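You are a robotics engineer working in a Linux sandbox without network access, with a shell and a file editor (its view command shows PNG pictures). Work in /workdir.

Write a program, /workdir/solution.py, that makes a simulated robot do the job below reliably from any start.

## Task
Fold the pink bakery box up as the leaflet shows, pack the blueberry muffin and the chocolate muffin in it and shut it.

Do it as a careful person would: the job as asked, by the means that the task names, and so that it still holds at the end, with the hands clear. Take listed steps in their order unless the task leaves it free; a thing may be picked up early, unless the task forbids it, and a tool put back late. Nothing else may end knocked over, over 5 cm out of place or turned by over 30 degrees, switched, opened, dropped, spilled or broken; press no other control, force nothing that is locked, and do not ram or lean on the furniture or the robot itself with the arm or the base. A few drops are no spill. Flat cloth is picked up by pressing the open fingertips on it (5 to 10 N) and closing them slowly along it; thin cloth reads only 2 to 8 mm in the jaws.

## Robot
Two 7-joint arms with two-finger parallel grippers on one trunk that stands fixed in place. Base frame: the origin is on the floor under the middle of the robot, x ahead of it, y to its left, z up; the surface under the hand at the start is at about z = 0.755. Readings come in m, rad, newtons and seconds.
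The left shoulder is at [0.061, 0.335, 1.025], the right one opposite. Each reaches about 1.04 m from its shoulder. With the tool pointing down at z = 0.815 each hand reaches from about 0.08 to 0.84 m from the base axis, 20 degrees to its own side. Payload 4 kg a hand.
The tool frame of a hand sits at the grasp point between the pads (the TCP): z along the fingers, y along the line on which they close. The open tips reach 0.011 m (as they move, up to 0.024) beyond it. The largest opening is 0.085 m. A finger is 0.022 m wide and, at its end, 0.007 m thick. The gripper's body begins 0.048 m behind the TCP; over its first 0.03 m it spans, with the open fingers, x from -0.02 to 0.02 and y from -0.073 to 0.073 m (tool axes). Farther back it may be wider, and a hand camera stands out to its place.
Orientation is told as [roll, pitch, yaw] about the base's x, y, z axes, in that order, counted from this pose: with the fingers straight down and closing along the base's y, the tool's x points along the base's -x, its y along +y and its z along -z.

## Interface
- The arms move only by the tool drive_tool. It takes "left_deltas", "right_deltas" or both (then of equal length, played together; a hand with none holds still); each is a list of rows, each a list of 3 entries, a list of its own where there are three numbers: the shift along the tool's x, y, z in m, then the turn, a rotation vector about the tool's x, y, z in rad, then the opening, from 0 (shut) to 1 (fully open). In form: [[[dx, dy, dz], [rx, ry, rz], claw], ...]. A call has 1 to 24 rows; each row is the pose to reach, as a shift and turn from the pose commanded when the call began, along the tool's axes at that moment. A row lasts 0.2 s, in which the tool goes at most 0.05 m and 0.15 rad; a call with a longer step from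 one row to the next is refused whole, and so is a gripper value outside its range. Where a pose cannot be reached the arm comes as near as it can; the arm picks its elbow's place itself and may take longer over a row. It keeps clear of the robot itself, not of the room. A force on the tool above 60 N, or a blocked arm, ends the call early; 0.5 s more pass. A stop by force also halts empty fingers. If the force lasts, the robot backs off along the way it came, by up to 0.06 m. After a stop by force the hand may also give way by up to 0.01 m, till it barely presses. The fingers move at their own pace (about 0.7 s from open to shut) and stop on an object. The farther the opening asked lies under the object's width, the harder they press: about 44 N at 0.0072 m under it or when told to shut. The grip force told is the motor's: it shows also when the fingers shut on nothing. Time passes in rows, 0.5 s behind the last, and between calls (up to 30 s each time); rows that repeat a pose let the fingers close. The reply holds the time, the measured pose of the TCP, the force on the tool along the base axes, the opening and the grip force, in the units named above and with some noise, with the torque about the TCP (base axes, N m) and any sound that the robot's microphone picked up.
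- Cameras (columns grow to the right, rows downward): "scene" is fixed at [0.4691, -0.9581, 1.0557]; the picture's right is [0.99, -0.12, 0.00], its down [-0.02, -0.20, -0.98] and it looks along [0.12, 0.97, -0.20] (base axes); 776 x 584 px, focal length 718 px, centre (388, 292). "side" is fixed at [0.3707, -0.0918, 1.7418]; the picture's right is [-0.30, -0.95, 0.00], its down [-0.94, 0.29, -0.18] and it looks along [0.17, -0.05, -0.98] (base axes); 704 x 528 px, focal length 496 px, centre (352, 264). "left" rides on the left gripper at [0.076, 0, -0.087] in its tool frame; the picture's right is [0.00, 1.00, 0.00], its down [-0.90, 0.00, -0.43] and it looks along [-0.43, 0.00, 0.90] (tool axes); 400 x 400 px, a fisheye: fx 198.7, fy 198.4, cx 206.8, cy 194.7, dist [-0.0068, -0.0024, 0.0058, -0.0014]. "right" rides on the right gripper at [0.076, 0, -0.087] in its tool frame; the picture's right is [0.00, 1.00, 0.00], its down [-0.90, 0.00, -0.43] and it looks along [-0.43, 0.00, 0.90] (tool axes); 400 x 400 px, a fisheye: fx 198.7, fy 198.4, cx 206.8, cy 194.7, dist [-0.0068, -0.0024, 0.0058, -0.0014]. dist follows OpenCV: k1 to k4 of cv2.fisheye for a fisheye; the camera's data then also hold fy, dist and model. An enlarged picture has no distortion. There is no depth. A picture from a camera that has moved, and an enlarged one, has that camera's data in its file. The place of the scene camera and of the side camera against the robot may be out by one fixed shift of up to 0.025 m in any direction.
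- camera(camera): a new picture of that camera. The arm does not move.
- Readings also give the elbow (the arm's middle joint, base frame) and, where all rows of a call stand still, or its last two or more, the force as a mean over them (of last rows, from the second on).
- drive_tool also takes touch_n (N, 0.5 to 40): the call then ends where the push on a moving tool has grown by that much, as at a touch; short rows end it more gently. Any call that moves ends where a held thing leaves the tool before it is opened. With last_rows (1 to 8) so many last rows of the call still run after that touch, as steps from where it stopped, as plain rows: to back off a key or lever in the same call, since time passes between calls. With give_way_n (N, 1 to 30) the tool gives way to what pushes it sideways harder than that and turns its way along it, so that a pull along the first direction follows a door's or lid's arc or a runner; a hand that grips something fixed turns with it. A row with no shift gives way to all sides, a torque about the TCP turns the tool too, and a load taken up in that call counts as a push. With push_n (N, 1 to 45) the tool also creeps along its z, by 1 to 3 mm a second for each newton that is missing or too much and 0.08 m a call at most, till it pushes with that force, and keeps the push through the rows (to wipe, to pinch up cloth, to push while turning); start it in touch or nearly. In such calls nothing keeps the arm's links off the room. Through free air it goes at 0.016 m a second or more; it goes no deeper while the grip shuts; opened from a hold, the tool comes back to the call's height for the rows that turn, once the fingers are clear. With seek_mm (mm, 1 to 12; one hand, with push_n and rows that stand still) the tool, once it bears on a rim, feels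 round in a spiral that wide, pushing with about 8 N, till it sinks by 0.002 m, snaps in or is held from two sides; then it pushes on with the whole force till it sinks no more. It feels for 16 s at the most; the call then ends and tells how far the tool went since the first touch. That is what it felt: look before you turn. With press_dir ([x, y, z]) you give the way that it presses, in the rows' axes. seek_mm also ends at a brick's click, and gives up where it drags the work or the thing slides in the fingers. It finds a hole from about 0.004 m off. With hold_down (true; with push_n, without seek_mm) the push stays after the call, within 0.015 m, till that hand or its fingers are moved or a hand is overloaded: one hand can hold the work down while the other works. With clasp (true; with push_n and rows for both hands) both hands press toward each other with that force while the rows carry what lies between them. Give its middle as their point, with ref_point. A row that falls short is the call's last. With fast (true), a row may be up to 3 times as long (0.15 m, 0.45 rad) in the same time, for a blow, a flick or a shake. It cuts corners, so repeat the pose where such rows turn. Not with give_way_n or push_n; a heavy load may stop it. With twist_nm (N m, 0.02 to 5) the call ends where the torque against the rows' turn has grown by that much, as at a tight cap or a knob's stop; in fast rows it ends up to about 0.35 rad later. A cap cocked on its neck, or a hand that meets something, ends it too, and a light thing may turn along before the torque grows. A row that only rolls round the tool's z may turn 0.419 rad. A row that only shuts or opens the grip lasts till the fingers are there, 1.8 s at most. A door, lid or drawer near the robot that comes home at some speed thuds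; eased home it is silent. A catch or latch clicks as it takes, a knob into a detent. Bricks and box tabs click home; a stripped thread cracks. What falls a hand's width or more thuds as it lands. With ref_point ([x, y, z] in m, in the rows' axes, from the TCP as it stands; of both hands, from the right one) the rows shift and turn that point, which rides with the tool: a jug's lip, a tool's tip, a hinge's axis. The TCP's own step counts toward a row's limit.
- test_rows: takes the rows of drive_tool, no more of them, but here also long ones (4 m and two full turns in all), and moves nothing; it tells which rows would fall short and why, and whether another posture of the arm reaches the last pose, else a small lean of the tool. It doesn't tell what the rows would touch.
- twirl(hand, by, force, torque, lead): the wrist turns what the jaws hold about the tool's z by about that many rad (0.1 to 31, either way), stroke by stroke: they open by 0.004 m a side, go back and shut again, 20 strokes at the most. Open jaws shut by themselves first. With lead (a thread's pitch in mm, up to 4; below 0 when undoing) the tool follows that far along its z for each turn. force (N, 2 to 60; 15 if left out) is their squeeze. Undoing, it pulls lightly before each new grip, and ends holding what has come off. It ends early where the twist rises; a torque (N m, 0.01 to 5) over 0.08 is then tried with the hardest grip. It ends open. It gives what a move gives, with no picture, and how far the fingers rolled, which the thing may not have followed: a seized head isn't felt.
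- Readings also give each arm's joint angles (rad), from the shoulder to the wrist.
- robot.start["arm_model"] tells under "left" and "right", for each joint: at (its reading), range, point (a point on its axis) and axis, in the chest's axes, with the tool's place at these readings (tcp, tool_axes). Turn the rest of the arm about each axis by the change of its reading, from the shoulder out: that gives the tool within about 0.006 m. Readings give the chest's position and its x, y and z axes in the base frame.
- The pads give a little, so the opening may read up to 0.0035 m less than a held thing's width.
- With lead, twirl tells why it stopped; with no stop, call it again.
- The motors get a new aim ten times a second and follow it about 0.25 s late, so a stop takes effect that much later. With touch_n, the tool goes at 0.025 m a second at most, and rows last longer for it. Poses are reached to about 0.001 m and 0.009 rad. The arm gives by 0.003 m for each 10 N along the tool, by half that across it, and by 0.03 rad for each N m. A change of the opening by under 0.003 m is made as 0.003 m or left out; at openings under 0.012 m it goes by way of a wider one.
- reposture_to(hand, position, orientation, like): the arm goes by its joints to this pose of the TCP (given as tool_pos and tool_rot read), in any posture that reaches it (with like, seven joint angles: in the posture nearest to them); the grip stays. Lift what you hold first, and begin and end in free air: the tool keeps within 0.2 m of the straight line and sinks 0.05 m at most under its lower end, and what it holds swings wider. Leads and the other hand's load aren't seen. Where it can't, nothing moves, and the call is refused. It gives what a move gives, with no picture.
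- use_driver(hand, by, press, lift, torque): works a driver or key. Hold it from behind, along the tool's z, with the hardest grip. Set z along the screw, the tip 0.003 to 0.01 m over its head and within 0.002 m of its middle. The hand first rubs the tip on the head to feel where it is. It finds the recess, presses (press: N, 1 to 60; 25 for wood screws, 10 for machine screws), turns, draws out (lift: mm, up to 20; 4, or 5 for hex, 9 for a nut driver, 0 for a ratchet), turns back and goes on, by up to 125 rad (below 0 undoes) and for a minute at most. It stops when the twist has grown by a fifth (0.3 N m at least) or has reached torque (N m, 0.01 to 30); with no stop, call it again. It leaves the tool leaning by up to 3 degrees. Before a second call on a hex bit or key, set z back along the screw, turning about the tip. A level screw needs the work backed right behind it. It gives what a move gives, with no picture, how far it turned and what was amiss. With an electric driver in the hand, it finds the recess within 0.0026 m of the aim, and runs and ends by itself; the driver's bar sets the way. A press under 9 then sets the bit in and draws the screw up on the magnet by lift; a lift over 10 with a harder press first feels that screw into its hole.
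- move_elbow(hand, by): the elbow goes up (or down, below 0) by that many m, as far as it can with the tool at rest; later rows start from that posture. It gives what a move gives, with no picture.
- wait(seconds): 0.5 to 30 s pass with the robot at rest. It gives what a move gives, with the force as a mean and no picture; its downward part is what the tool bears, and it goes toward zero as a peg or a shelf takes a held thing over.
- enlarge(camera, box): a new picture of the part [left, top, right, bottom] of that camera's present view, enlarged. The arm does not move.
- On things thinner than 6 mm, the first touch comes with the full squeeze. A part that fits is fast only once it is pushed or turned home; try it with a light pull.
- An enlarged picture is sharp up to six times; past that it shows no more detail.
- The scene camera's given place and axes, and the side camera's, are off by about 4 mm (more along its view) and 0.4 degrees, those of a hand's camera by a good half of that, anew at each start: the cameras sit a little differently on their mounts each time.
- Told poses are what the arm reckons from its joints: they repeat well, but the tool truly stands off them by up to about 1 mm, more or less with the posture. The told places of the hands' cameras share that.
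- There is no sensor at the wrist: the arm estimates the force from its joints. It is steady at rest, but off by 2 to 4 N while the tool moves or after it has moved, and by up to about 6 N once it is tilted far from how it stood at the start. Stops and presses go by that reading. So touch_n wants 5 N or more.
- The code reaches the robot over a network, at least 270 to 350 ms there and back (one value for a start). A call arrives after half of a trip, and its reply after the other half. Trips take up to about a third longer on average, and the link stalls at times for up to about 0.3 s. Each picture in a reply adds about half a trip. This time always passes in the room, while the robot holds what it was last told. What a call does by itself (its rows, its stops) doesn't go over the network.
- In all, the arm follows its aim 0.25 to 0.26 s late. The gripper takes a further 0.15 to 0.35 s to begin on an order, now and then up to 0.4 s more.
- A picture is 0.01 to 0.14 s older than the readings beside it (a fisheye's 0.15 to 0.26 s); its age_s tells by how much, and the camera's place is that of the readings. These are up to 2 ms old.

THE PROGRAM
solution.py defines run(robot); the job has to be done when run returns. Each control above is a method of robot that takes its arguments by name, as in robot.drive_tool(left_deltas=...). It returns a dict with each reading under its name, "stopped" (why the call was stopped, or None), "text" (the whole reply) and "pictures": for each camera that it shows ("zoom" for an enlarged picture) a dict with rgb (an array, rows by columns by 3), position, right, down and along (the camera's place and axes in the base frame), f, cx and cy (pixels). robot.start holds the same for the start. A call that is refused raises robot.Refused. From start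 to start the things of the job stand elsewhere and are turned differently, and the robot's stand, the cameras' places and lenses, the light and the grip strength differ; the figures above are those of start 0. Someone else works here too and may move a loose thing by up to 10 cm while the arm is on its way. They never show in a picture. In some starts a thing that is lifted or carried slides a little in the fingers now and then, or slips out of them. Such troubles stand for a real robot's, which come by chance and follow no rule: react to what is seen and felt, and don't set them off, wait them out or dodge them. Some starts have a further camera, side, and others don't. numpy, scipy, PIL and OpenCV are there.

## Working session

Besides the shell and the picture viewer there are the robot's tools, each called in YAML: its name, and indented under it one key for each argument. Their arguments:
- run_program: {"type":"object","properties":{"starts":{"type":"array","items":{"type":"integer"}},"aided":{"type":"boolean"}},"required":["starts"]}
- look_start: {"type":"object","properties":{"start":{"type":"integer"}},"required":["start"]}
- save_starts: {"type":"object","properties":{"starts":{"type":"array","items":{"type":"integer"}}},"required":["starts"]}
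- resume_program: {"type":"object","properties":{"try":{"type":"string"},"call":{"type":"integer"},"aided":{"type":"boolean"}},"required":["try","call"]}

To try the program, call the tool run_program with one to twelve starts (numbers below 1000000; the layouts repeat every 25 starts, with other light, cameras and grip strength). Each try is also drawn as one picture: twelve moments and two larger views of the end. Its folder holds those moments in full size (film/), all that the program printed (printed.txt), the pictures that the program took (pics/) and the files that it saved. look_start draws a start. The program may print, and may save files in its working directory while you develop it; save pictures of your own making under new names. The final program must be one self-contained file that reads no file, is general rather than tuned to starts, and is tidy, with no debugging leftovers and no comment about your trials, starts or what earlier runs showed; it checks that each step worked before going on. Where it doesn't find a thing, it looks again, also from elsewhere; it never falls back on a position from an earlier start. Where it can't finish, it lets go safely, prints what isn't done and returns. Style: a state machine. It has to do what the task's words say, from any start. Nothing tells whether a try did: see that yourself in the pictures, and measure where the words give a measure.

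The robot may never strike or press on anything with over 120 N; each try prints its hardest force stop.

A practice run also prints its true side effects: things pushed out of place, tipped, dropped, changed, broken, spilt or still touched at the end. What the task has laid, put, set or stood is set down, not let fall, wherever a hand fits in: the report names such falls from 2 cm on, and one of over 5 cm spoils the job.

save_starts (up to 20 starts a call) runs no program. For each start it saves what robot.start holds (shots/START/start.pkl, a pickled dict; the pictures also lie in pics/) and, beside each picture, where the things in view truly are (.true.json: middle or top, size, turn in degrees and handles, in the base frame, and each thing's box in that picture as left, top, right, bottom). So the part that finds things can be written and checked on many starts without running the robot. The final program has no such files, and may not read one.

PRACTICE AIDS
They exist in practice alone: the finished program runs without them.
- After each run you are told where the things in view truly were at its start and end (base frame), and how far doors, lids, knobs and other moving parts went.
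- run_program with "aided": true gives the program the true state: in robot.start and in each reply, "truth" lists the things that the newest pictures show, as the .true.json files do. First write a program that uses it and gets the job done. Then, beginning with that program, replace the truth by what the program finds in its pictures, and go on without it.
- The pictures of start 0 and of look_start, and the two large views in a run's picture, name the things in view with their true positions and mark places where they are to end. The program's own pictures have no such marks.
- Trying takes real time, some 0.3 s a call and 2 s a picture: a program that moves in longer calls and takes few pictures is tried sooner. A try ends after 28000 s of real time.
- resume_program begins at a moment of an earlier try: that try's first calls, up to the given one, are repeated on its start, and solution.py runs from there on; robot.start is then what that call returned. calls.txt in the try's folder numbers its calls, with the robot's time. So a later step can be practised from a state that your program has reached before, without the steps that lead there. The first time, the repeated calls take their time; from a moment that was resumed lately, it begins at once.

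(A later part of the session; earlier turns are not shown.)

```bash
cd /workdir && cat src/c_moves.py
```

```text
# ---------------------------------------------------------------- the folds

PARK = (175, -25, 125), attitude(45)
SCOOP = attitude(15, 25, 90)
LID_CREASE = np.array([0, 44.5, 62.7])
ELBOWS_OUT = {LEFT: [-0.35, 1.05, -1.28, 1.95, 0.9, 0.4, 0.35], RIGHT: [-1.35, 1.08, -1.22, 1.7, 0.25, 1.15, 1.7]}
GENTLE = 47                                 # the opening that holds a muffin with about 3 N, which leaves no dent
FRONT_GRIP = np.array([25, -44.5, 42]), attitude(35)


def under_front_edge(edge):
    """The fingertip that carries the front wall's free edge on its side."""
    tip = edge - 11 * SCOOP[:, 0] + 16 * SCOOP[:, 2]
    return (35, tip[1], tip[2]), SCOOP, 0, 14


def rolling(outer, inner, lean, depth):
    """One finger on the inner wall and one behind the outer wall, which stand at these angles."""
    R, foot = attitude(lean, 8, 270), np.array([WIDTH, -4, HALF])
    spread, behind = -R[:, 1], outward(outer - 90)
    point = foot + WALL * outward(outer) + 4.9 * outward(outer + inner / 2) + depth * outward(outer + inner)
    normal = outward(outer + inner - 90)
    first = point + normal * (HALF - (FINGER * (0, 1, 1) @ R.T @ normal).min())
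    gap = 57 if inner < 90 else min(70, (HALF + (foot - first) @ behind) / (spread @ behind))
    return first + spread * gap / 2, R, gap, 15


def straddling(crease, out, angle, R):
    """The near finger on a flap of the upright lid, folded by this angle, and the far one behind the lid."""
    point = crease + 34 * (out * cos(angle) - V * sin(angle))
    first = clear_of(point, V * cos(angle) + out * sin(angle), R, [-np.sign(R[1, 1])])
    gap = np.interp(angle, (90, 120), (70, 35)) if angle < 120 else crease[1] + HALF - first[1]
    return first + V * gap / 2, R, gap, 14


def pinching(lid, tuck, gap=40):
    """The near finger on the tuck and the far one on the lid, their ridge between the two."""
    ridge, lean = LID_CREASE + LID * backward(90 + lid), min(12, lid / 4)
    depth = (gap * cos(lid - lean) - HALF * (1 - cos(tuck))) / sin(tuck)
    near = ridge + depth * backward(90 + lid + tuck) + HALF * backward(lid + tuck)
    return near + backward(lean) * gap / 2 + 3.4 * W, attitude(18, lean), gap, 7


def pressing(lid, lean, gap):
    """The far finger on the middle of the lid and the near one clear of it."""
    far = LID_CREASE + 47 * backward(90 + lid) + HALF * backward(lid)
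    return far - backward(lean) * gap / 2 + 3.4 * W, attitude(18, lean), gap, 5


class Hands:
    """The two hands' moves on the box. Each fold begins and ends with both hands parked beside the box."""

    def __init__(self, arms):
        self.arms, self.box, self.taken_from = arms, None, None

    def go(self, ways, check=None, **options):
        self.arms.go({hand: [self.box.pose(hand, *pose) for pose in way] for hand, way in ways.items()}, check, **options)

    def park(self):
        """Parks both hands, with the elbows out so that the wrists can turn freely."""
        self.go({hand: [PARK] for hand in NAME})
        for hand, joints in ELBOWS_OUT.items():
            now = self.arms.read(hand, 'joint angles')
            if abs(now[2] - joints[2]) > 0.2 or now[5] < 0:
                self.arms.reposture(hand, self.box.pose(hand, *PARK), joints)

    def stay(self, seconds):
        self.arms.call('wait', seconds=seconds)

    def retreat(self):
        """Puts back a muffin that is still held, lets go of the card and draws both hands out."""
        arms = self.arms
        if self.taken_from is not None:
            held = arms.aim[LEFT]
            if held.p[2] > self.over(self.taken_from, 24, held.gap).p[2] and self.holding():
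                arms.go({LEFT: [held._replace(p=np.r_[held.p[:2], TABLE + 110]), self.over(self.taken_from, 90, held.gap),
                                self.over(self.taken_from, 18, held.gap, 15)]})
            arms.grip(LEFT, 60)
        self.taken_from = None
        for hand in NAME:
            if arms.aim[hand].gap == 0 and arms.measured(hand).gap > 1:
                arms.grip(hand, 22)
        arms.go({hand: pose._replace(p=pose.p - pose.R[:, 2] * np.clip(TABLE + 150 - pose.p[2], 0, 90), step=15)
                 for hand, pose in arms.aim.items()})
        self.park()

    def pull_free(self, end, shift):
        """Holds the board down at this end and drags the blank out from under it by this shift."""
        start, goal, R = self.box, Box(self.box.x + shift[0], self.box.y + shift[1], self.box.yaw), attitude(8)

        def on_board(w, step=45):
            return end.pose(LEFT, (0, 0, w), attitude(), 70, step)

        def on_floor(box, w, step=45):
            return box.pose(RIGHT, (40, 5, w), R, 50, step)
        self.arms.go({LEFT: [on_board(110), on_board(20, 25), on_board(10, 5)],
                      RIGHT: [on_floor(start, 110), on_floor(start, 10, 25), on_floor(start, -1, 5), on_floor(goal, -1, 8),
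                              on_floor(goal, 10, 5)]})
        self.arms.go({LEFT: [on_board(20, 5), on_board(130)], RIGHT: [on_floor(goal, 20), on_floor(goal, 130)]})
        self.box = goal
        self.survey()

    def survey(self):
        """Takes both hands high up on either side of the flat blank."""
        spot = Box(self.box.x - 30, self.box.y, -90)
        self.arms.go({hand: spot.pose(hand, (230, 0, 200), attitude(35)) for hand in NAME})

    def slide(self, goal):
        """Cages the flat blank at two opposite inside corners and slides it to the goal."""
        start, diagonal = self.box, 1 if self.box.yaw > goal.yaw - 3 else -1

        def corners(box, spare, w, step):
            return [box.pose(hand, (123.7 + spare, -hand * diagonal * (51.5 + spare), w), attitude(), 0, step)
                    for hand in NAME]
        a, b = np.array([start.x, start.y, start.yaw]), np.array([goal.x, goal.y, goal.yaw + 5 * diagonal])
        path = [Box(*a + (b - a) * (f, min(1, 1.5 * f), f)) for f in np.linspace(0, 1, 7)[1:]] + [goal]
        way = [corners(start, 9, 80, 45), corners(start, 9, 8, 30), corners(start, 9, -1.5, 5), corners(start, 2, -1.5, 5)]
        way += [corners(box, 2, -1.5, 9) for box in path]
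        way += [corners(goal, 1, -1.5, 3), corners(goal, 6, 3, 5), corners(goal, 6, 80, 45)]
        self.arms.go(dict(zip(NAME, map(list, zip(*way)))))
        self.box = goal
        self.park()

    def lift_lid(self):
        """Breaks the back crease by tilting the floor up from the table's edge, so that the lid rises."""
        R = attitude(25)
        press = clear_of(np.array([30, 68, HALF]), W, R)

        def tilt(floor, front):
            return under_front_edge(DEPTH * V + 2 * DEPTH * backward(180 - floor) + WALL * backward(180 - floor - front))
        self.go({RIGHT: [(press + 25 * W, R), (press + 5 * W, R, 0, 15), (press - 7 * W, R, 0, 6)],
                 LEFT: [((35, -140, 60), SCOOP)]})
        self.go({LEFT: [((35, -135, -18), SCOOP)] + [tilt(*angles) for angles in (
            (0, -5), (0, 5), (0, 15), (2, 25), (6, 33), (14, 38), (25, 40), (36, 42), (48, 44))]})
        self.stay(3)
        self.go({LEFT: [tilt(30, 35), tilt(15, 25), ((35, -140, 60), SCOOP), ((90, -130, 120), SCOOP)]})
        self.go({RIGHT: [(press + 10 * W, R, 0, 6), ((120, 55, 120), R)]})
        self.park()

    def fold_back(self):
        """Gets under the raised lid, stands the back wall up and folds it far over, so that it stays up."""
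        hold = attitude(25, 50, 270)
        press = clear_of(np.array([45, -22, HALF]), W, hold)

        def behind_lid(back, lid, along, off, u, camera):
            tip = DEPTH * V + WALL * backward(back) + along * backward(back + lid) + off * backward(back + lid - 90)
            return tip + u * U, attitude(45, 0, camera), 0, 15

        def on_wall(back, lean=45):
            R = attitude(lean, 0, 90)
            return clear_of((40, DEPTH, HALF) + 50 * backward(back), backward(back - 90), R), R, 0, 12
        under, nearer = attitude(45, 0, 0), attitude(42, 12, 0)
        self.go({LEFT: [(press + (10, -20, 80), hold), (press + 10 * W, hold, 0, 25), (press - 10 * W, hold, 0, 6)],
                 RIGHT: [((175, 110, 120), under), ((145, 205, 80), nearer)]})
        self.go({RIGHT: [((110, 205, 40), nearer), ((95, 205, 14), attitude(45, 6, 0)), ((50, 202, 14), under, 0, 15)]
                 + [behind_lid(*pose) for pose in (
                     (22, 5, 102, 24, 48, 10), (35, 12, 102, 24, 48, 30), (48, 20, 102, 20, 48, 55),
                     (60, 28, 102, 14, 48, 80), (72, 35, 102, 12, 48, 90), (80, 28, 50, 13, 44, 90),
                     (86, 20, 15, 13, 40, 90))]
                 + [on_wall(90), on_wall(105), on_wall(120), on_wall(135, 42), on_wall(150, 38)]})
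        self.stay(5)
        self.go({RIGHT: [on_wall(a) for a in (130, 110, 90, 75)] + [((175, 100, 100), attitude(45, 0, 90))]})
        self.go({LEFT: [(press + 5 * W, hold, 0, 6), (press + (10, -20, 80), hold)],
                 RIGHT: [((180, 100, 110), attitude(45, 0, 90))]})
        self.park()

    def fold_front(self):
        """Takes the front wall up from the table's edge and folds it far over, so that it stays up."""
        hold = attitude(50, 0, 90)
        press = clear_of(np.array([58, 27, HALF]), W, hold)

        def on_wall(a):
            if a < 105:
                return under_front_edge(-DEPTH * V + WALL * backward(180 - a))
            return clear_of((35, -DEPTH, HALF) + 47 * backward(180 - a), backward(270 - a), SCOOP), SCOOP, 0, 14
        self.go({RIGHT: [((170, -5, 100), hold), (press + (20, -8, 20), hold), (press + 5 * W, hold, 0, 15),
                         (press - 9 * W, hold, 0, 6)],
                 LEFT: [((35, -140, 60), SCOOP)]})
        self.go({LEFT: [((35, -135, -18), SCOOP)] + [on_wall(a) for a in (*range(-5, 150, 10), 156)]})
        self.stay(6)
        self.go({LEFT: [on_wall(a) for a in (135, 115, 95, 75)] + [((55, -100, 105), SCOOP)]})
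        self.go({RIGHT: [(press + 5 * W, hold, 0, 6), (press + (80, -25, 100), hold)]})
        self.park()

    def fold_ears(self, hand, ends):
        """Folds the ears at these ends (1 back, -1 front) far in, while the other hand holds the floor down."""
        R, hold = attitude(55, 0, 90), attitude(12, 0, 270)
        press = clear_of(np.array([0, -14, HALF]), W, hold)

        def on_ear(end, a):
            point = np.array([73.5 + 28 * cos(a), end * (DEPTH - 28 * sin(a)), 12])
            return clear_of(point, np.array([sin(a), end * cos(a), 0]), R), R, 0, 12
        self.go({-hand: [(press + (20, 0, 100), hold), (press + 12 * W, hold, 0, 25), (press - 10 * W, hold, 0, 6)],
                 hand: [((155, -20, 100), R), ((150, 0, 28), R)]})
        for end in ends:
            self.go({hand: [((150, 80 * end, 20), R), ((102, 80 * end, 12), R)]
                     + [on_ear(end, a) for a in (*range(-15, 156, 15), 159)]})
            self.stay(6)
            self.go({hand: [on_ear(end, a) for a in (135, 115, 95, 75)] + [((150, 10 * end, 24), R)]})
        self.go({-hand: [(press + 10 * W, hold, 0, 6), (press + (20, 0, 100), hold)],
                 hand: [((155, 0, 30), R), ((155, -20, 100), R)]})
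        self.park()

    def hold_front(self, holder, meanwhile):
        """One hand takes the box by its front wall, while the other goes to this pose."""
        grip, R = FRONT_GRIP
        self.go({holder: [(grip + (25, -3, 45), R, 50), (grip, R, 50, 20)] + [(grip, R, gap) for gap in (30, 15, 0, 0, 0)],
                 -holder: [meanwhile]})
        if not 0.3 < self.arms.measured(holder).gap < 4:
            raise Trouble('the front wall is not between the fingers')

    def free_front(self, holder):
        grip, R = FRONT_GRIP
        self.arms.grip(holder, 40)
        self.go({holder: [(grip + (30, 0, 50), R, 40, 25)]})

    def lean_back(self):
        """Leans the back wall out before the side walls can lock it, which leaves room for a hand in the box."""
        R = attitude(25, 0, 270)

        def on_wall(a):
            return clear_of((35, DEPTH, HALF) + 52 * backward(a), backward(a + 90), R), R, 0, 8
        self.hold_front(LEFT, ((55, 5, 100), R))
        self.go({RIGHT: [((38, 15, 55), R, 0, 25)] + [on_wall(a) for a in (85, 70, 55, 55, 55, 55, 75)]
                 + [((45, 20, 70), R), ((70, 0, 115), R)]})
        self.free_front(LEFT)
        self.park()

    def fold_side(self, hand):
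        """Tilts the box to get under a side wall, stands that up and rolls its inner wall over the ears."""
        R, holder, (grip, hold) = attitude(45), -hand, FRONT_GRIP
        tilt, pivot = rot(V, 12), WIDTH * U

        def on_wall(a):
            return clear_of((WIDTH, -8, 0) + 50 * outward(a), outward(a - 90), R), R, 0, 12
        self.hold_front(holder, ((228, -8, 60), R))
        self.go({holder: [(grip + 4 * W, hold, 0, 3)]})
        self.go({holder: [(pivot + tilt @ (grip + 8 * W - pivot), tilt @ hold, 0, 10)], hand: [((225, -8, 16), R)]})
        self.go({hand: [((178, -8, 16), R, 0, 20)]})
        self.go({holder: [(grip, hold, 0, 5)]})
        self.go({hand: [on_wall(a) for a in (45, 60, 75, 91)]})
        self.stay(4)
        way = [rolling(*pose) for pose in (
            (50, 0, 45, 35), (62, 30, 45, 38), (72, 50, 45, 40), (82, 70, 42, 42), (90, 90, 36, 42),
            (90, 110, 28, 42), (90, 125, 16, 44), (90, 138, 5, 46), (90, 146, -3, 46))]
        low = way[-1][0][2]
        for gap, lean, rise in ((26, -2, 0.5), (21, -1, 1), (16, 0, 1.5), (11, 0, 2), (6, 0, 2.5), (0, 0, 2.5)):
            way += [((76.6 - max(gap, 6) / 2, -4, low + rise), attitude(lean, 8, 270), gap, 15)] * 2
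        self.go({hand: [on_wall(70), on_wall(50), ((190, -4, 70), attitude(45, 4, 225), 50)] + way + way[-2:]})
        self.arms.grip(hand, 20)
        self.seat(hand)

    def seat(self, hand):
        """Wipes the inner wall's tab into its slot, presses on the wall's top to click it home, and lets go."""
        astride, R = attitude(0, 8, 270), attitude(8, 5, 270)
        self.go({hand: [((73.4, -2, 15), astride, 20, 15), ((83.5, -2, 15), astride, 20, 4), ((83.5, -2, 6), astride, 20, 3),
                        ((73.4, -2, 6), astride, 20, 5), ((73.4, -8, 76), astride, 20, 20)]
                 + [((71.5, -6, 76), R, 0)] * 3 + [((71.5, -6, 68), R, 0, 8)] + [((71.5, -6, 60), R, 0, 3)] * 2
                 + [((71.5, -6, 70), R, 0, 5), ((82, -10, 110), R), ((150, -20, 125), attitude(25, 4, 250))]})
        self.free_front(-hand)
        self.park()

    def latch(self, hand):
        """Seats a side wall that is rolled but has not clicked."""
        astride = attitude(0, 8, 270)
        self.hold_front(-hand, ((150, -20, 125), attitude(25, 4, 250), 28))
        self.go({hand: [((75, -12, 100), astride, 28), ((73.4, -8, 76), astride, 28), ((73.4, -6, 45), astride, 28, 15)]})
        self.seat(hand)

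    def hold_side(self):
        """The left hand takes the box by its left wall."""
        R = attitude(0, 22, 270)
        self.go({LEFT: [((76, -42, 105), R, 30), ((73.4, -30, 78), R, 30), ((73.4, -18, 48), R, 30, 15),
                        ((73.4, -18, 48), R, 15)]})
        if not 4 < self.arms.grip(LEFT, 0) < 10:
            raise Trouble('the side wall is not between the fingers')

    def free_side(self):
        self.arms.grip(LEFT, 25)
        self.go({LEFT: [((73.4, -42, 105), attitude(0, 22, 270), 25)]})

    def over(self, muffin, height, gap, step=45):
        """The left hand's pose with its fingertips this far above the muffin's foot, leaning toward its shoulder."""
        spot = Box(*muffin[:2], np.degrees(np.arctan2(muffin[1] - 335, muffin[0] - 60)))
        return spot.pose(LEFT, (0, 0, muffin[2] - TABLE + height), attitude(12), gap, step)

    def hover(self, muffin):
        self.arms.go({LEFT: self.over(muffin, 100, 75)})

    def holding(self):
        """Whether the left hand feels a muffin between its fingers."""
        for _ in range(2):
            self.stay(0.7)
            if self.arms.read(LEFT, 'grasp_force') > 0.5:
                return True
        return False

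    def pack(self, muffin, place):
        """Takes the muffin gently by its rim, carries it low and sets it down in the box at this u."""
        arms, R = self.arms, attitude(12)

        def check():
            if not self.holding():
                raise Trouble('the muffin is not between the fingers')
        self.taken_from = muffin
        arms.go({LEFT: [self.over(muffin, 60, 75), self.over(muffin, 18, 75, 25), self.over(muffin, 18, 58)]})
        arms.go({LEFT: [self.over(muffin, 18, GENTLE)] * 6})
        check()
        arms.go({LEFT: self.over(muffin, 34, GENTLE, 10)}, check)
        self.go({LEFT: [((165, 0, 46), R, GENTLE, 25), ((135, 0, 96), R, GENTLE, 20), ((-place, 8, 96), R, GENTLE, 20),
                        ((-place, 13, 70), R, GENTLE, 15), ((-place, 14, 20), R, GENTLE, 10)]}, check)
        self.taken_from = None
        self.go({LEFT: [((-place, 15, 20), R, 56)] * 4 + [((-place, 15, 60), R, 56, 10), ((-place, 0, 125), R, 56)]})
        self.park()

    def fold_tuck(self):
        """Creases the tuck only a little: its spring against the front wall is what keeps the lid shut."""
        R, crease = attitude(32), np.array([5, 47.5, 147.2])
        way = [straddling(crease, W, a, R) for a in (0, 15, 30, 45, 60, 75, 90, 105, 112)]
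        self.go({LEFT: [((150, -25, 170), attitude(45), 70), ((150, 110, 200), attitude(45), 70), ((30, 110, 200), R, 70), ((5, 110, 182), R, 70)] + way + way[-1:] * 3})
        self.stay(2)
        self.go({LEFT: way[7:2:-1] + [(way[3][0] + (25, 0, 35), R, 70), ((150, 60, 200), attitude(45), 70)]})

    def fold_wing(self, hand):
        R, crease = attitude(75), np.array([67.6, 47.5, 110])
        way = [straddling(crease, U, a, R) for a in (*range(0, 151, 15), 163)]
        self.go({hand: [((155, 40, 160), R, 70), ((150, 115, 120), R, 70), ((100, 115, 110), R, 70)] + way + way[-1:] * 3})
        self.stay(5)
        self.go({hand: way[10:5:-1] + [((155, 45, 120), R, 70)]})

    def fold_far_flaps(self):
        """The right hand clamps the lid upright by its wing's root; the left folds the tuck and the other wing."""
        folds = self.box.folds

        def clamp(u, back, lid, gap, step=45):
            tip = (u, DEPTH, HALF) + WALL * backward(back) + 21 * backward(back + lid)
            return tip, attitude(85, back + lid - 90), gap, step
        back, lid = folds['back'], folds['lid']
        self.hold_side()
        self.go({RIGHT: [clamp(170, back, lid, 60), clamp(130, back, lid, 60), clamp(56, back, lid, 60, 20)]
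                 + [clamp(56, back, lid, gap) for gap in (40, 20, 0, 0, 0)]})
        if not 0.3 < self.arms.measured(RIGHT).gap < 4:
            raise Trouble('the lid is not between the fingers')
        self.go({RIGHT: [clamp(56, (back + 86) / 2, lid / 2, 0, 5), clamp(56, 86, 4, 0, 5)]})
        self.free_side()
        if folds['tuck'] < 45:
            self.fold_tuck()
        else:
            self.go({LEFT: [PARK]})
        if folds['left wing'] < 85:
            self.fold_wing(LEFT)
        self.arms.grip(RIGHT, 50)
        self.go({RIGHT: [clamp(160, 86, 4, 50)]})
        self.park()

    def fold_near_wing(self):
        self.hold_side()
        self.fold_wing(RIGHT)
        self.free_side()
        self.park()

    def backing(self, end, spare, step=45):
        """The right hand's finger beside the back wall (end 1) or the front wall (end -1)."""
        R = attitude(55, 12 if end < 0 else -8, 90)
        return clear_of(np.array([50, end * (DEPTH + spare), 42]), end * V, R), R, 0, step

    def beside(self, end):
        tip, R, _, _ = self.backing(end, 14)
        return tip + (65, 0, 20), R

    def shut(self):
        """Holds the tuck against the wings, steers it in behind the front wall and presses the lid home."""
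        lid, tuck = np.clip(self.box.folds['lid'] - 3, 0, 44), max(54, self.box.folds['tuck'] - 6)
        tip, R, gap, _ = pinching(lid, tuck)
        self.go({RIGHT: [self.beside(1), self.backing(1, 14, 25), self.backing(1, -1, 6)],
                 LEFT: [((130, -5, 215), attitude(30), gap), ((*tip[:2], 215), attitude(24), gap), (tip + 10 * W, R, gap, 20)]})
        self.go({LEFT: [pinching(lid, a) for a in np.linspace(tuck, 108, 6)]
                 + [pinching(*pose) for pose in ((10, 110), (20, 111), (30, 113), (40, 117), (46, 120)) if pose[0] > lid]})
        self.go({LEFT: [pinching(*pose) for pose in ((51, 120), (56, 120), (60, 116), (65, 111), (70, 106), (75, 102))]},
                touch_n=12)
        self.go({RIGHT: [self.backing(1, 8, 6), self.beside(1), self.beside(-1), self.backing(-1, 14, 25),
                         self.backing(-1, 0, 6)]})
        self.go({LEFT: [pressing(75, 9, 46), pressing(76, 5, 54), pressing(78, 2, 64)]
                 + [pressing(a, 2, 70) for a in (80, 84, 88, 92, 96)]})
        self.square_up()

    def press_home(self):
        """Presses a lid that is nearly shut and squares the front wall."""
        tip, R, gap, _ = pressing(80, 2, 70)
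        self.go({LEFT: [(tip + (30, 0, 50), R, gap), (tip, R, gap, 20), pressing(96, 2, 70)],
                 RIGHT: [self.beside(-1), self.backing(-1, 16, 25)]})
        self.square_up()

    def square_up(self):
        self.go({RIGHT: [self.backing(-1, -3, 4)]})
        self.stay(3)
        tip, R, gap, _ = pressing(80, 2, 70)
        self.go({LEFT: [(tip, R, gap, 6), (tip + (30, 0, 60), R, gap)],
                 RIGHT: [self.backing(-1, 10, 6), self.beside(-1)]})
        self.park()
```

```bash
cd /workdir && cat dev/v3.py dev/v2.py dev/v6.py dev/v4.py dev/v1.py; ls runs | tail -30; cat runs/050_start28/log.txt
```

```text
exec(open('/workdir/dev/v2.py').read().split("\nif __name__")[0])
def ab(n): return ''.join(w[0] for w in n.split()) if ' ' in n else n[:3]
def fine(d):
    """truth pose averaged over the fresh rigid panels"""
    b=tbox(d['T']); fr=b.frames(); P=[];Q=[]
    for n in PANELS:
        if n in d['fresh'] and n.split()[-1] in ('outer','top','inner','front','back'):
            o=np.array(PANELS[n].outline); c=(o.min(0)+o.max(0))/2
            P.append(fr[n][0]@[*c,0]+fr[n][1]); Q.append(np.array(d['T'][n]['centre'])*1000)
    return b
def run(r,verbose):
    L=looks(r); mounts={h:np.zeros(6) for h in NAME}; out=[]
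    def vs(d):
        v=views_of(d)
        for x in v: x.mount=mounts[x.hand]
        return v
    groups=[];boxes=[];box=None
    for n,d in L:
        if d['tag']=='hover' or d['tag'][0]=='trouble': continue
        views=vs(d); t0=time.time(); tb=fine(d)
        if d['tag']=='A':
            box,=refine([find_blank(views)],[views]); groups=[views]; boxes=[box]; ex={}
        else:
            ex={k:v for k,v in (d['expected'] or {}).items() if k in PANELS}
            if 'floor' in ex and ex['floor']>0: ex={'floor':31,'back':0}
            if d['tag'][0]=='lift_lid': ex={'floor':31,'back':0}
            if d['tag'][0]=='fold_back': ex={'floor':0,'back':84}
            if d['tag'][0]=='fold_back': ex.update({'left back ear':-6,'right back ear':-6})
            if d['tag'][0] in ('fold_side','latch'): ex={k:v for k,v in ex.items() if 'ear' not in k}
            if d['tag'][0] in ('place','pull_free'): box=Box(*d['prior'][:3])
            old=box; box=settle(box.folded(ex),views,[k for k in PANELS if k in ex and 'top' not in k])
            if agreement(box,views)<0.6:
                box=max([box]+[settle(relocate(b,views),views,[k for k in PANELS if k in ex and 'top' not in k]) for b in (old.folded(ex),old)],key=lambda b:evidence(b,views))
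            if d['tag'][0]=='survey': groups[0]+=views; boxes=refine(boxes,groups,(),(4,3,2,2),mounts); box=boxes[0]
            if d['tag'][0] in ('place','pull_free'): groups.append(views); boxes=refine(boxes+[box],groups,(),(3,2,2),mounts); box=boxes[-1]
        e=np.r_[tb.local(box.c)[:2],box.yaw-tb.yaw]
        bad=' '.join(f'{ab(k)}={box.folds[k]:.0f}/{tb.folds[k]:.0f}' for k in PANELS if abs(box.folds[k]-tb.folds[k])>(20 if k[-3:] in ('top','ner') else 11 if 'ear' in k else 5) and (k in d['fresh'] or k=='floor') and (k in ex or ' ' not in k))
        ag=agreement(box,views); tag=d['tag'] if d['tag']=='A' else d['tag'][0]
        out.append((r,n,tag,*e,ag,bad))
        if verbose or bad or np.abs(e).max()>2 or ag<.7: print(r,n,tag,e,round(ag,2),bad,f'{time.time()-t0:.1f}s',flush=True)
        pickle.dump(((box.x,box.y,box.yaw,box.folds),mounts),open(f'/workdir/runs/{r}/est_{n:03d}.pk','wb'))
    print(r,'mounts',*mounts.values(),'mean',np.mean([o[3:6] for o in out[2:]],0),'sd',np.std([o[3:6] for o in out[2:]],0),flush=True)
    return out
if __name__=='__main__':
    rs=[r for r in RUNS if any(r.startswith(a) for a in sys.argv[1:])]
    if len(rs)==1: run(rs[0],1)
    else:
        import multiprocessing as mp
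        cv2.setNumThreads(1)
        with mp.Pool(2) as p: out=sum(p.starmap(run,[(r,0) for r in rs]),[])
        for tag in dict.fromkeys(o[2] for o in out):
            a=np.array([o[3:7] for o in out if o[2]==tag]); print(tag,len(a),'mean',a.mean(0),'sd',a.std(0)[:3],'min ag',a[:,3].min().round(2))
exec(open('/workdir/dev/v1.py').read().split("\nif __name__")[0])
import os
RUNS=[os.path.basename(r) for p in ('039','040','043','048','050') for r in sorted(glob.glob(f'/workdir/runs/{p}_*'))]
def views_of(d): return [View(d['pics'][h],h,Pose(*d['poses'][h])) for h in d['pics']]
def tbox(T):
    t=T['pink bakery box']; tilt=t.get('tilt',0); c=np.array(t['centre'])*1000-rot(W,t['yaw'])@V*DEPTH*(1-cos(tilt))
    return Box(c[0],c[1],t['yaw'],{'floor':tilt,**{n:t['now']-tilt*(n=='back') for n,t in T.items() if 'now' in t}})
if __name__=='__main__':
    ims=[]
    for r in RUNS[::3]:
        L=[d for n,d in looks(r) if d['tag'][0] in ('fold_side','fold_ears','fold_far_flaps')]
        if not L: continue
        for v in views_of(L[-1]):
            g=np.uint8(np.clip((v.colour[...,1]+0.2)/0.9,0,1)*255); im=cv2.applyColorMap(g,cv2.COLORMAP_JET); im[v.free<.5]=0
            ims.append(im[:260,60:340])
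    while len(ims)%6: ims.append(ims[0]*0)
    cv2.imwrite('/workdir/pics/m.png',np.vstack([np.hstack(ims[i:i+6]) for i in range(0,len(ims),6)]))
exec(open('/workdir/dev/v2.py').read().split("\nif __name__")[0])
MUF='blueberry muffin','chocolate muffin'
import collections
res=collections.defaultdict(list)
for r in RUNS:
    L=looks(r); mounts=pickle.load(open(sorted(glob.glob(f'/workdir/runs/{r}/est_*'))[-1],'rb'))[1]
    for n,d in L:
        if d['tag'] not in ('A','hover'): continue
        v=views_of(d)[0]; v.mount=mounts[LEFT]
        for m in MUF:
            c=np.array(d['T'][m]['centre'])*1000
            if d['tag']=='A':
                sc,p=find_muffin(v,m,(600,100),300); 
                # best rival elsewhere
                v.free=v.free.copy(); cv2.circle(v.free,tuple(np.int32(v.project(c))),20,0,-1); riv=find_muffin(v,m,(600,100),300)[0]; v=views_of(d)[0]; v.mount=mounts[LEFT]
            else:
                if np.linalg.norm(c[:2]-d['poses'][LEFT][0][:2])>30: continue
                sc,p=find_muffin(v,m,c,60); riv=0
            res[d['tag'],m].append((sc,riv,*(p-c)[:2]))
            if np.abs(p-c)[:2].max()>2.5 or sc<.3: print(r,n,d['tag'],m,round(sc,2),round(riv,2),(p-c)[:2],c)
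np.set_printoptions(precision=2)
for k,a in res.items(): a=np.array(a); print(k,len(a),'mean',a.mean(0),'sd',a.std(0),'min',a.min(0),'max',a.max(0))
exec(open('/workdir/dev/v2.py').read().split("\nif __name__")[0])
ims=[]
for a in sys.argv[1:]:
    r,n=a.split(':'); n=int(n); d=dict(looks(r))[n]; b,mounts=pickle.load(open(f'/workdir/runs/{r}/est_{n:03d}.pk','rb')); b=Box(*b); tb=tbox(d['T'])
    print(r,n,'pink bakery box' in d['fresh'],{k:(round(b.folds[k],1),tb.folds[k]) for k in ('front','back','lid','tuck')},[b.local(np.array(d['T'][k]['centre'])*1000) for k in ('left outer','right outer','front','back')])
    for v in views_of(d):
        v.mount=mounts[v.hand]; ims.append(overlay(b,v,d['pics'][v.hand]['rgb'],4)[80:880,400:1200])
cv2.imwrite('/workdir/pics/m.png',np.vstack([np.hstack(ims[i:i+2]) for i in range(0,len(ims),2)]))
exec(open('/workdir/dev/v0.py').read().split("\nif __name__")[0])
def looks(run): return [(int(f[-7:-4]),pickle.load(open(f,'rb'))) for f in sorted(glob.glob(f'/workdir/runs/{run}/look_*.pkl'))]
def true_box(T):
    t=T['pink bakery box']; b=Box(t['centre'][0]*1000,t['centre'][1]*1000,t['yaw'],{n:x['now'] for n,x in T.items() if 'now' in x}); return b
if __name__=='__main__':
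    L=looks(sys.argv[1]); ims=[]
    for n,d in L:
        for h in d['pics']:
            im=np.ascontiguousarray(d['pics'][h]['rgb'][:300,50:350,::-1]); cv2.putText(im,f'{n} {d["tag"][0]}',(3,15),0,.5,(255,255,255),1); ims.append(im)
    while len(ims)%6: ims.append(ims[0]*0)
    cv2.imwrite('/workdir/pics/m.png',np.vstack([np.hstack(ims[i:i+6]) for i in range(0,len(ims),6)]))
043_start23
043_start9
044_start22
045_start22
046_start22
047_start23
048_start25
048_start27
048_start32
048_start35
048_start39
048_start43
048_start47
048_start48
049_start48
050_start28
050_start30
050_start31
050_start33
050_start36
050_start37
050_start41
050_start44
051_start44
052_start44
053_start44
054_start44
055_start44
056_start36
057_start36
    {'blue': [543, 160, 767, 0], 'choc': [625, 103, 767, 0]}
[9] t=35 survey [ 557. -212.  -96.] [0. 0.] 
[15] t=46 place [ 472. -227.  -91.] [-0.1 11.4] 
[21] t=57 place [ 463. -227.  -89.] [-0.   2.4] 
[30] t=82 lift_lid [ 462.8 -227.1  -89. ] [ 0.1 -0.2] flo=31 bac=31
   reposture 39 left [-0.361, 1.037, -1.276, 1.962, 0.867, 0.365, 0.349]
[42] t=126 fold_back [ 463. -226.  -87.] [-1.1  0.2] flo=0 bac=85 lid=7 lbe=-7 rbe=-7
[51] t=154 fold_front [ 467. -224.  -90.] [-1.8  4.1] fro=88 lfe=-12 rfe=-12
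[63] t=194 fold_ears -1 [ 468. -227.  -90.] [3. 1.] fro=79 bac=78 lfe=88 lbe=86
[75] t=235 fold_ears 1 [ 468. -227.  -90.] [0. 0.] rfe=91 rbe=88
[83] t=254 lean_back [ 468. -228.  -90.] [ 1. -0.] fro=88 bac=63
  TXT 94 ['heard: click']
[101] t=302 fold_side 1 [ 467. -228.  -90.] [-0. -1.] fro=90 bac=65 ro=90 rt=88 ri=91
  TXT 112 ['heard: click']
[119] t=356 fold_side -1 [ 466. -227.  -90.] [-1. -1.] lfe=89 lbe=89 lo=90 lt=88 li=91
STOP 124 stopped in row 4 (left hand): the held thing left the tool; the commanded pose is now the measured one
  TXT 124 ['stopped in row 4 (left hand): the held thing left the tool; the commanded pose is now the measured one']
STOP 126 stopped in row 4 (left hand): the held thing left the tool; the commanded pose is now the measured one
  TXT 126 ['stopped in row 4 (left hand): the held thing left the tool; the commanded pose is now the measured one']
[135] t=389 pack chocolate muffin [ 469. -227.  -90.] [0. 3.] 
    {'choc': [28, 12, 2, 0]}
[149] t=416 pack blueberry muffin [ 469. -227.  -90.] [0. 0.] bac=63
    {'blue': [-29, 15, 2, 0]}
[168] t=472 fold_far_flaps [ 473. -227.  -90.] [0. 4.] bac=89 tuc=64 lw=96
    {'blue': [-29, 15, 2, 0], 'choc': [28, 12, 2, 0]}
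[179] t=502 fold_near_wing [ 473. -227.  -90.] [0. 0.] rw=98
[190] t=532 shut [ 474. -229.  -88.] [2. 1.] bac=91 lid=92 tuc=88
done None
```

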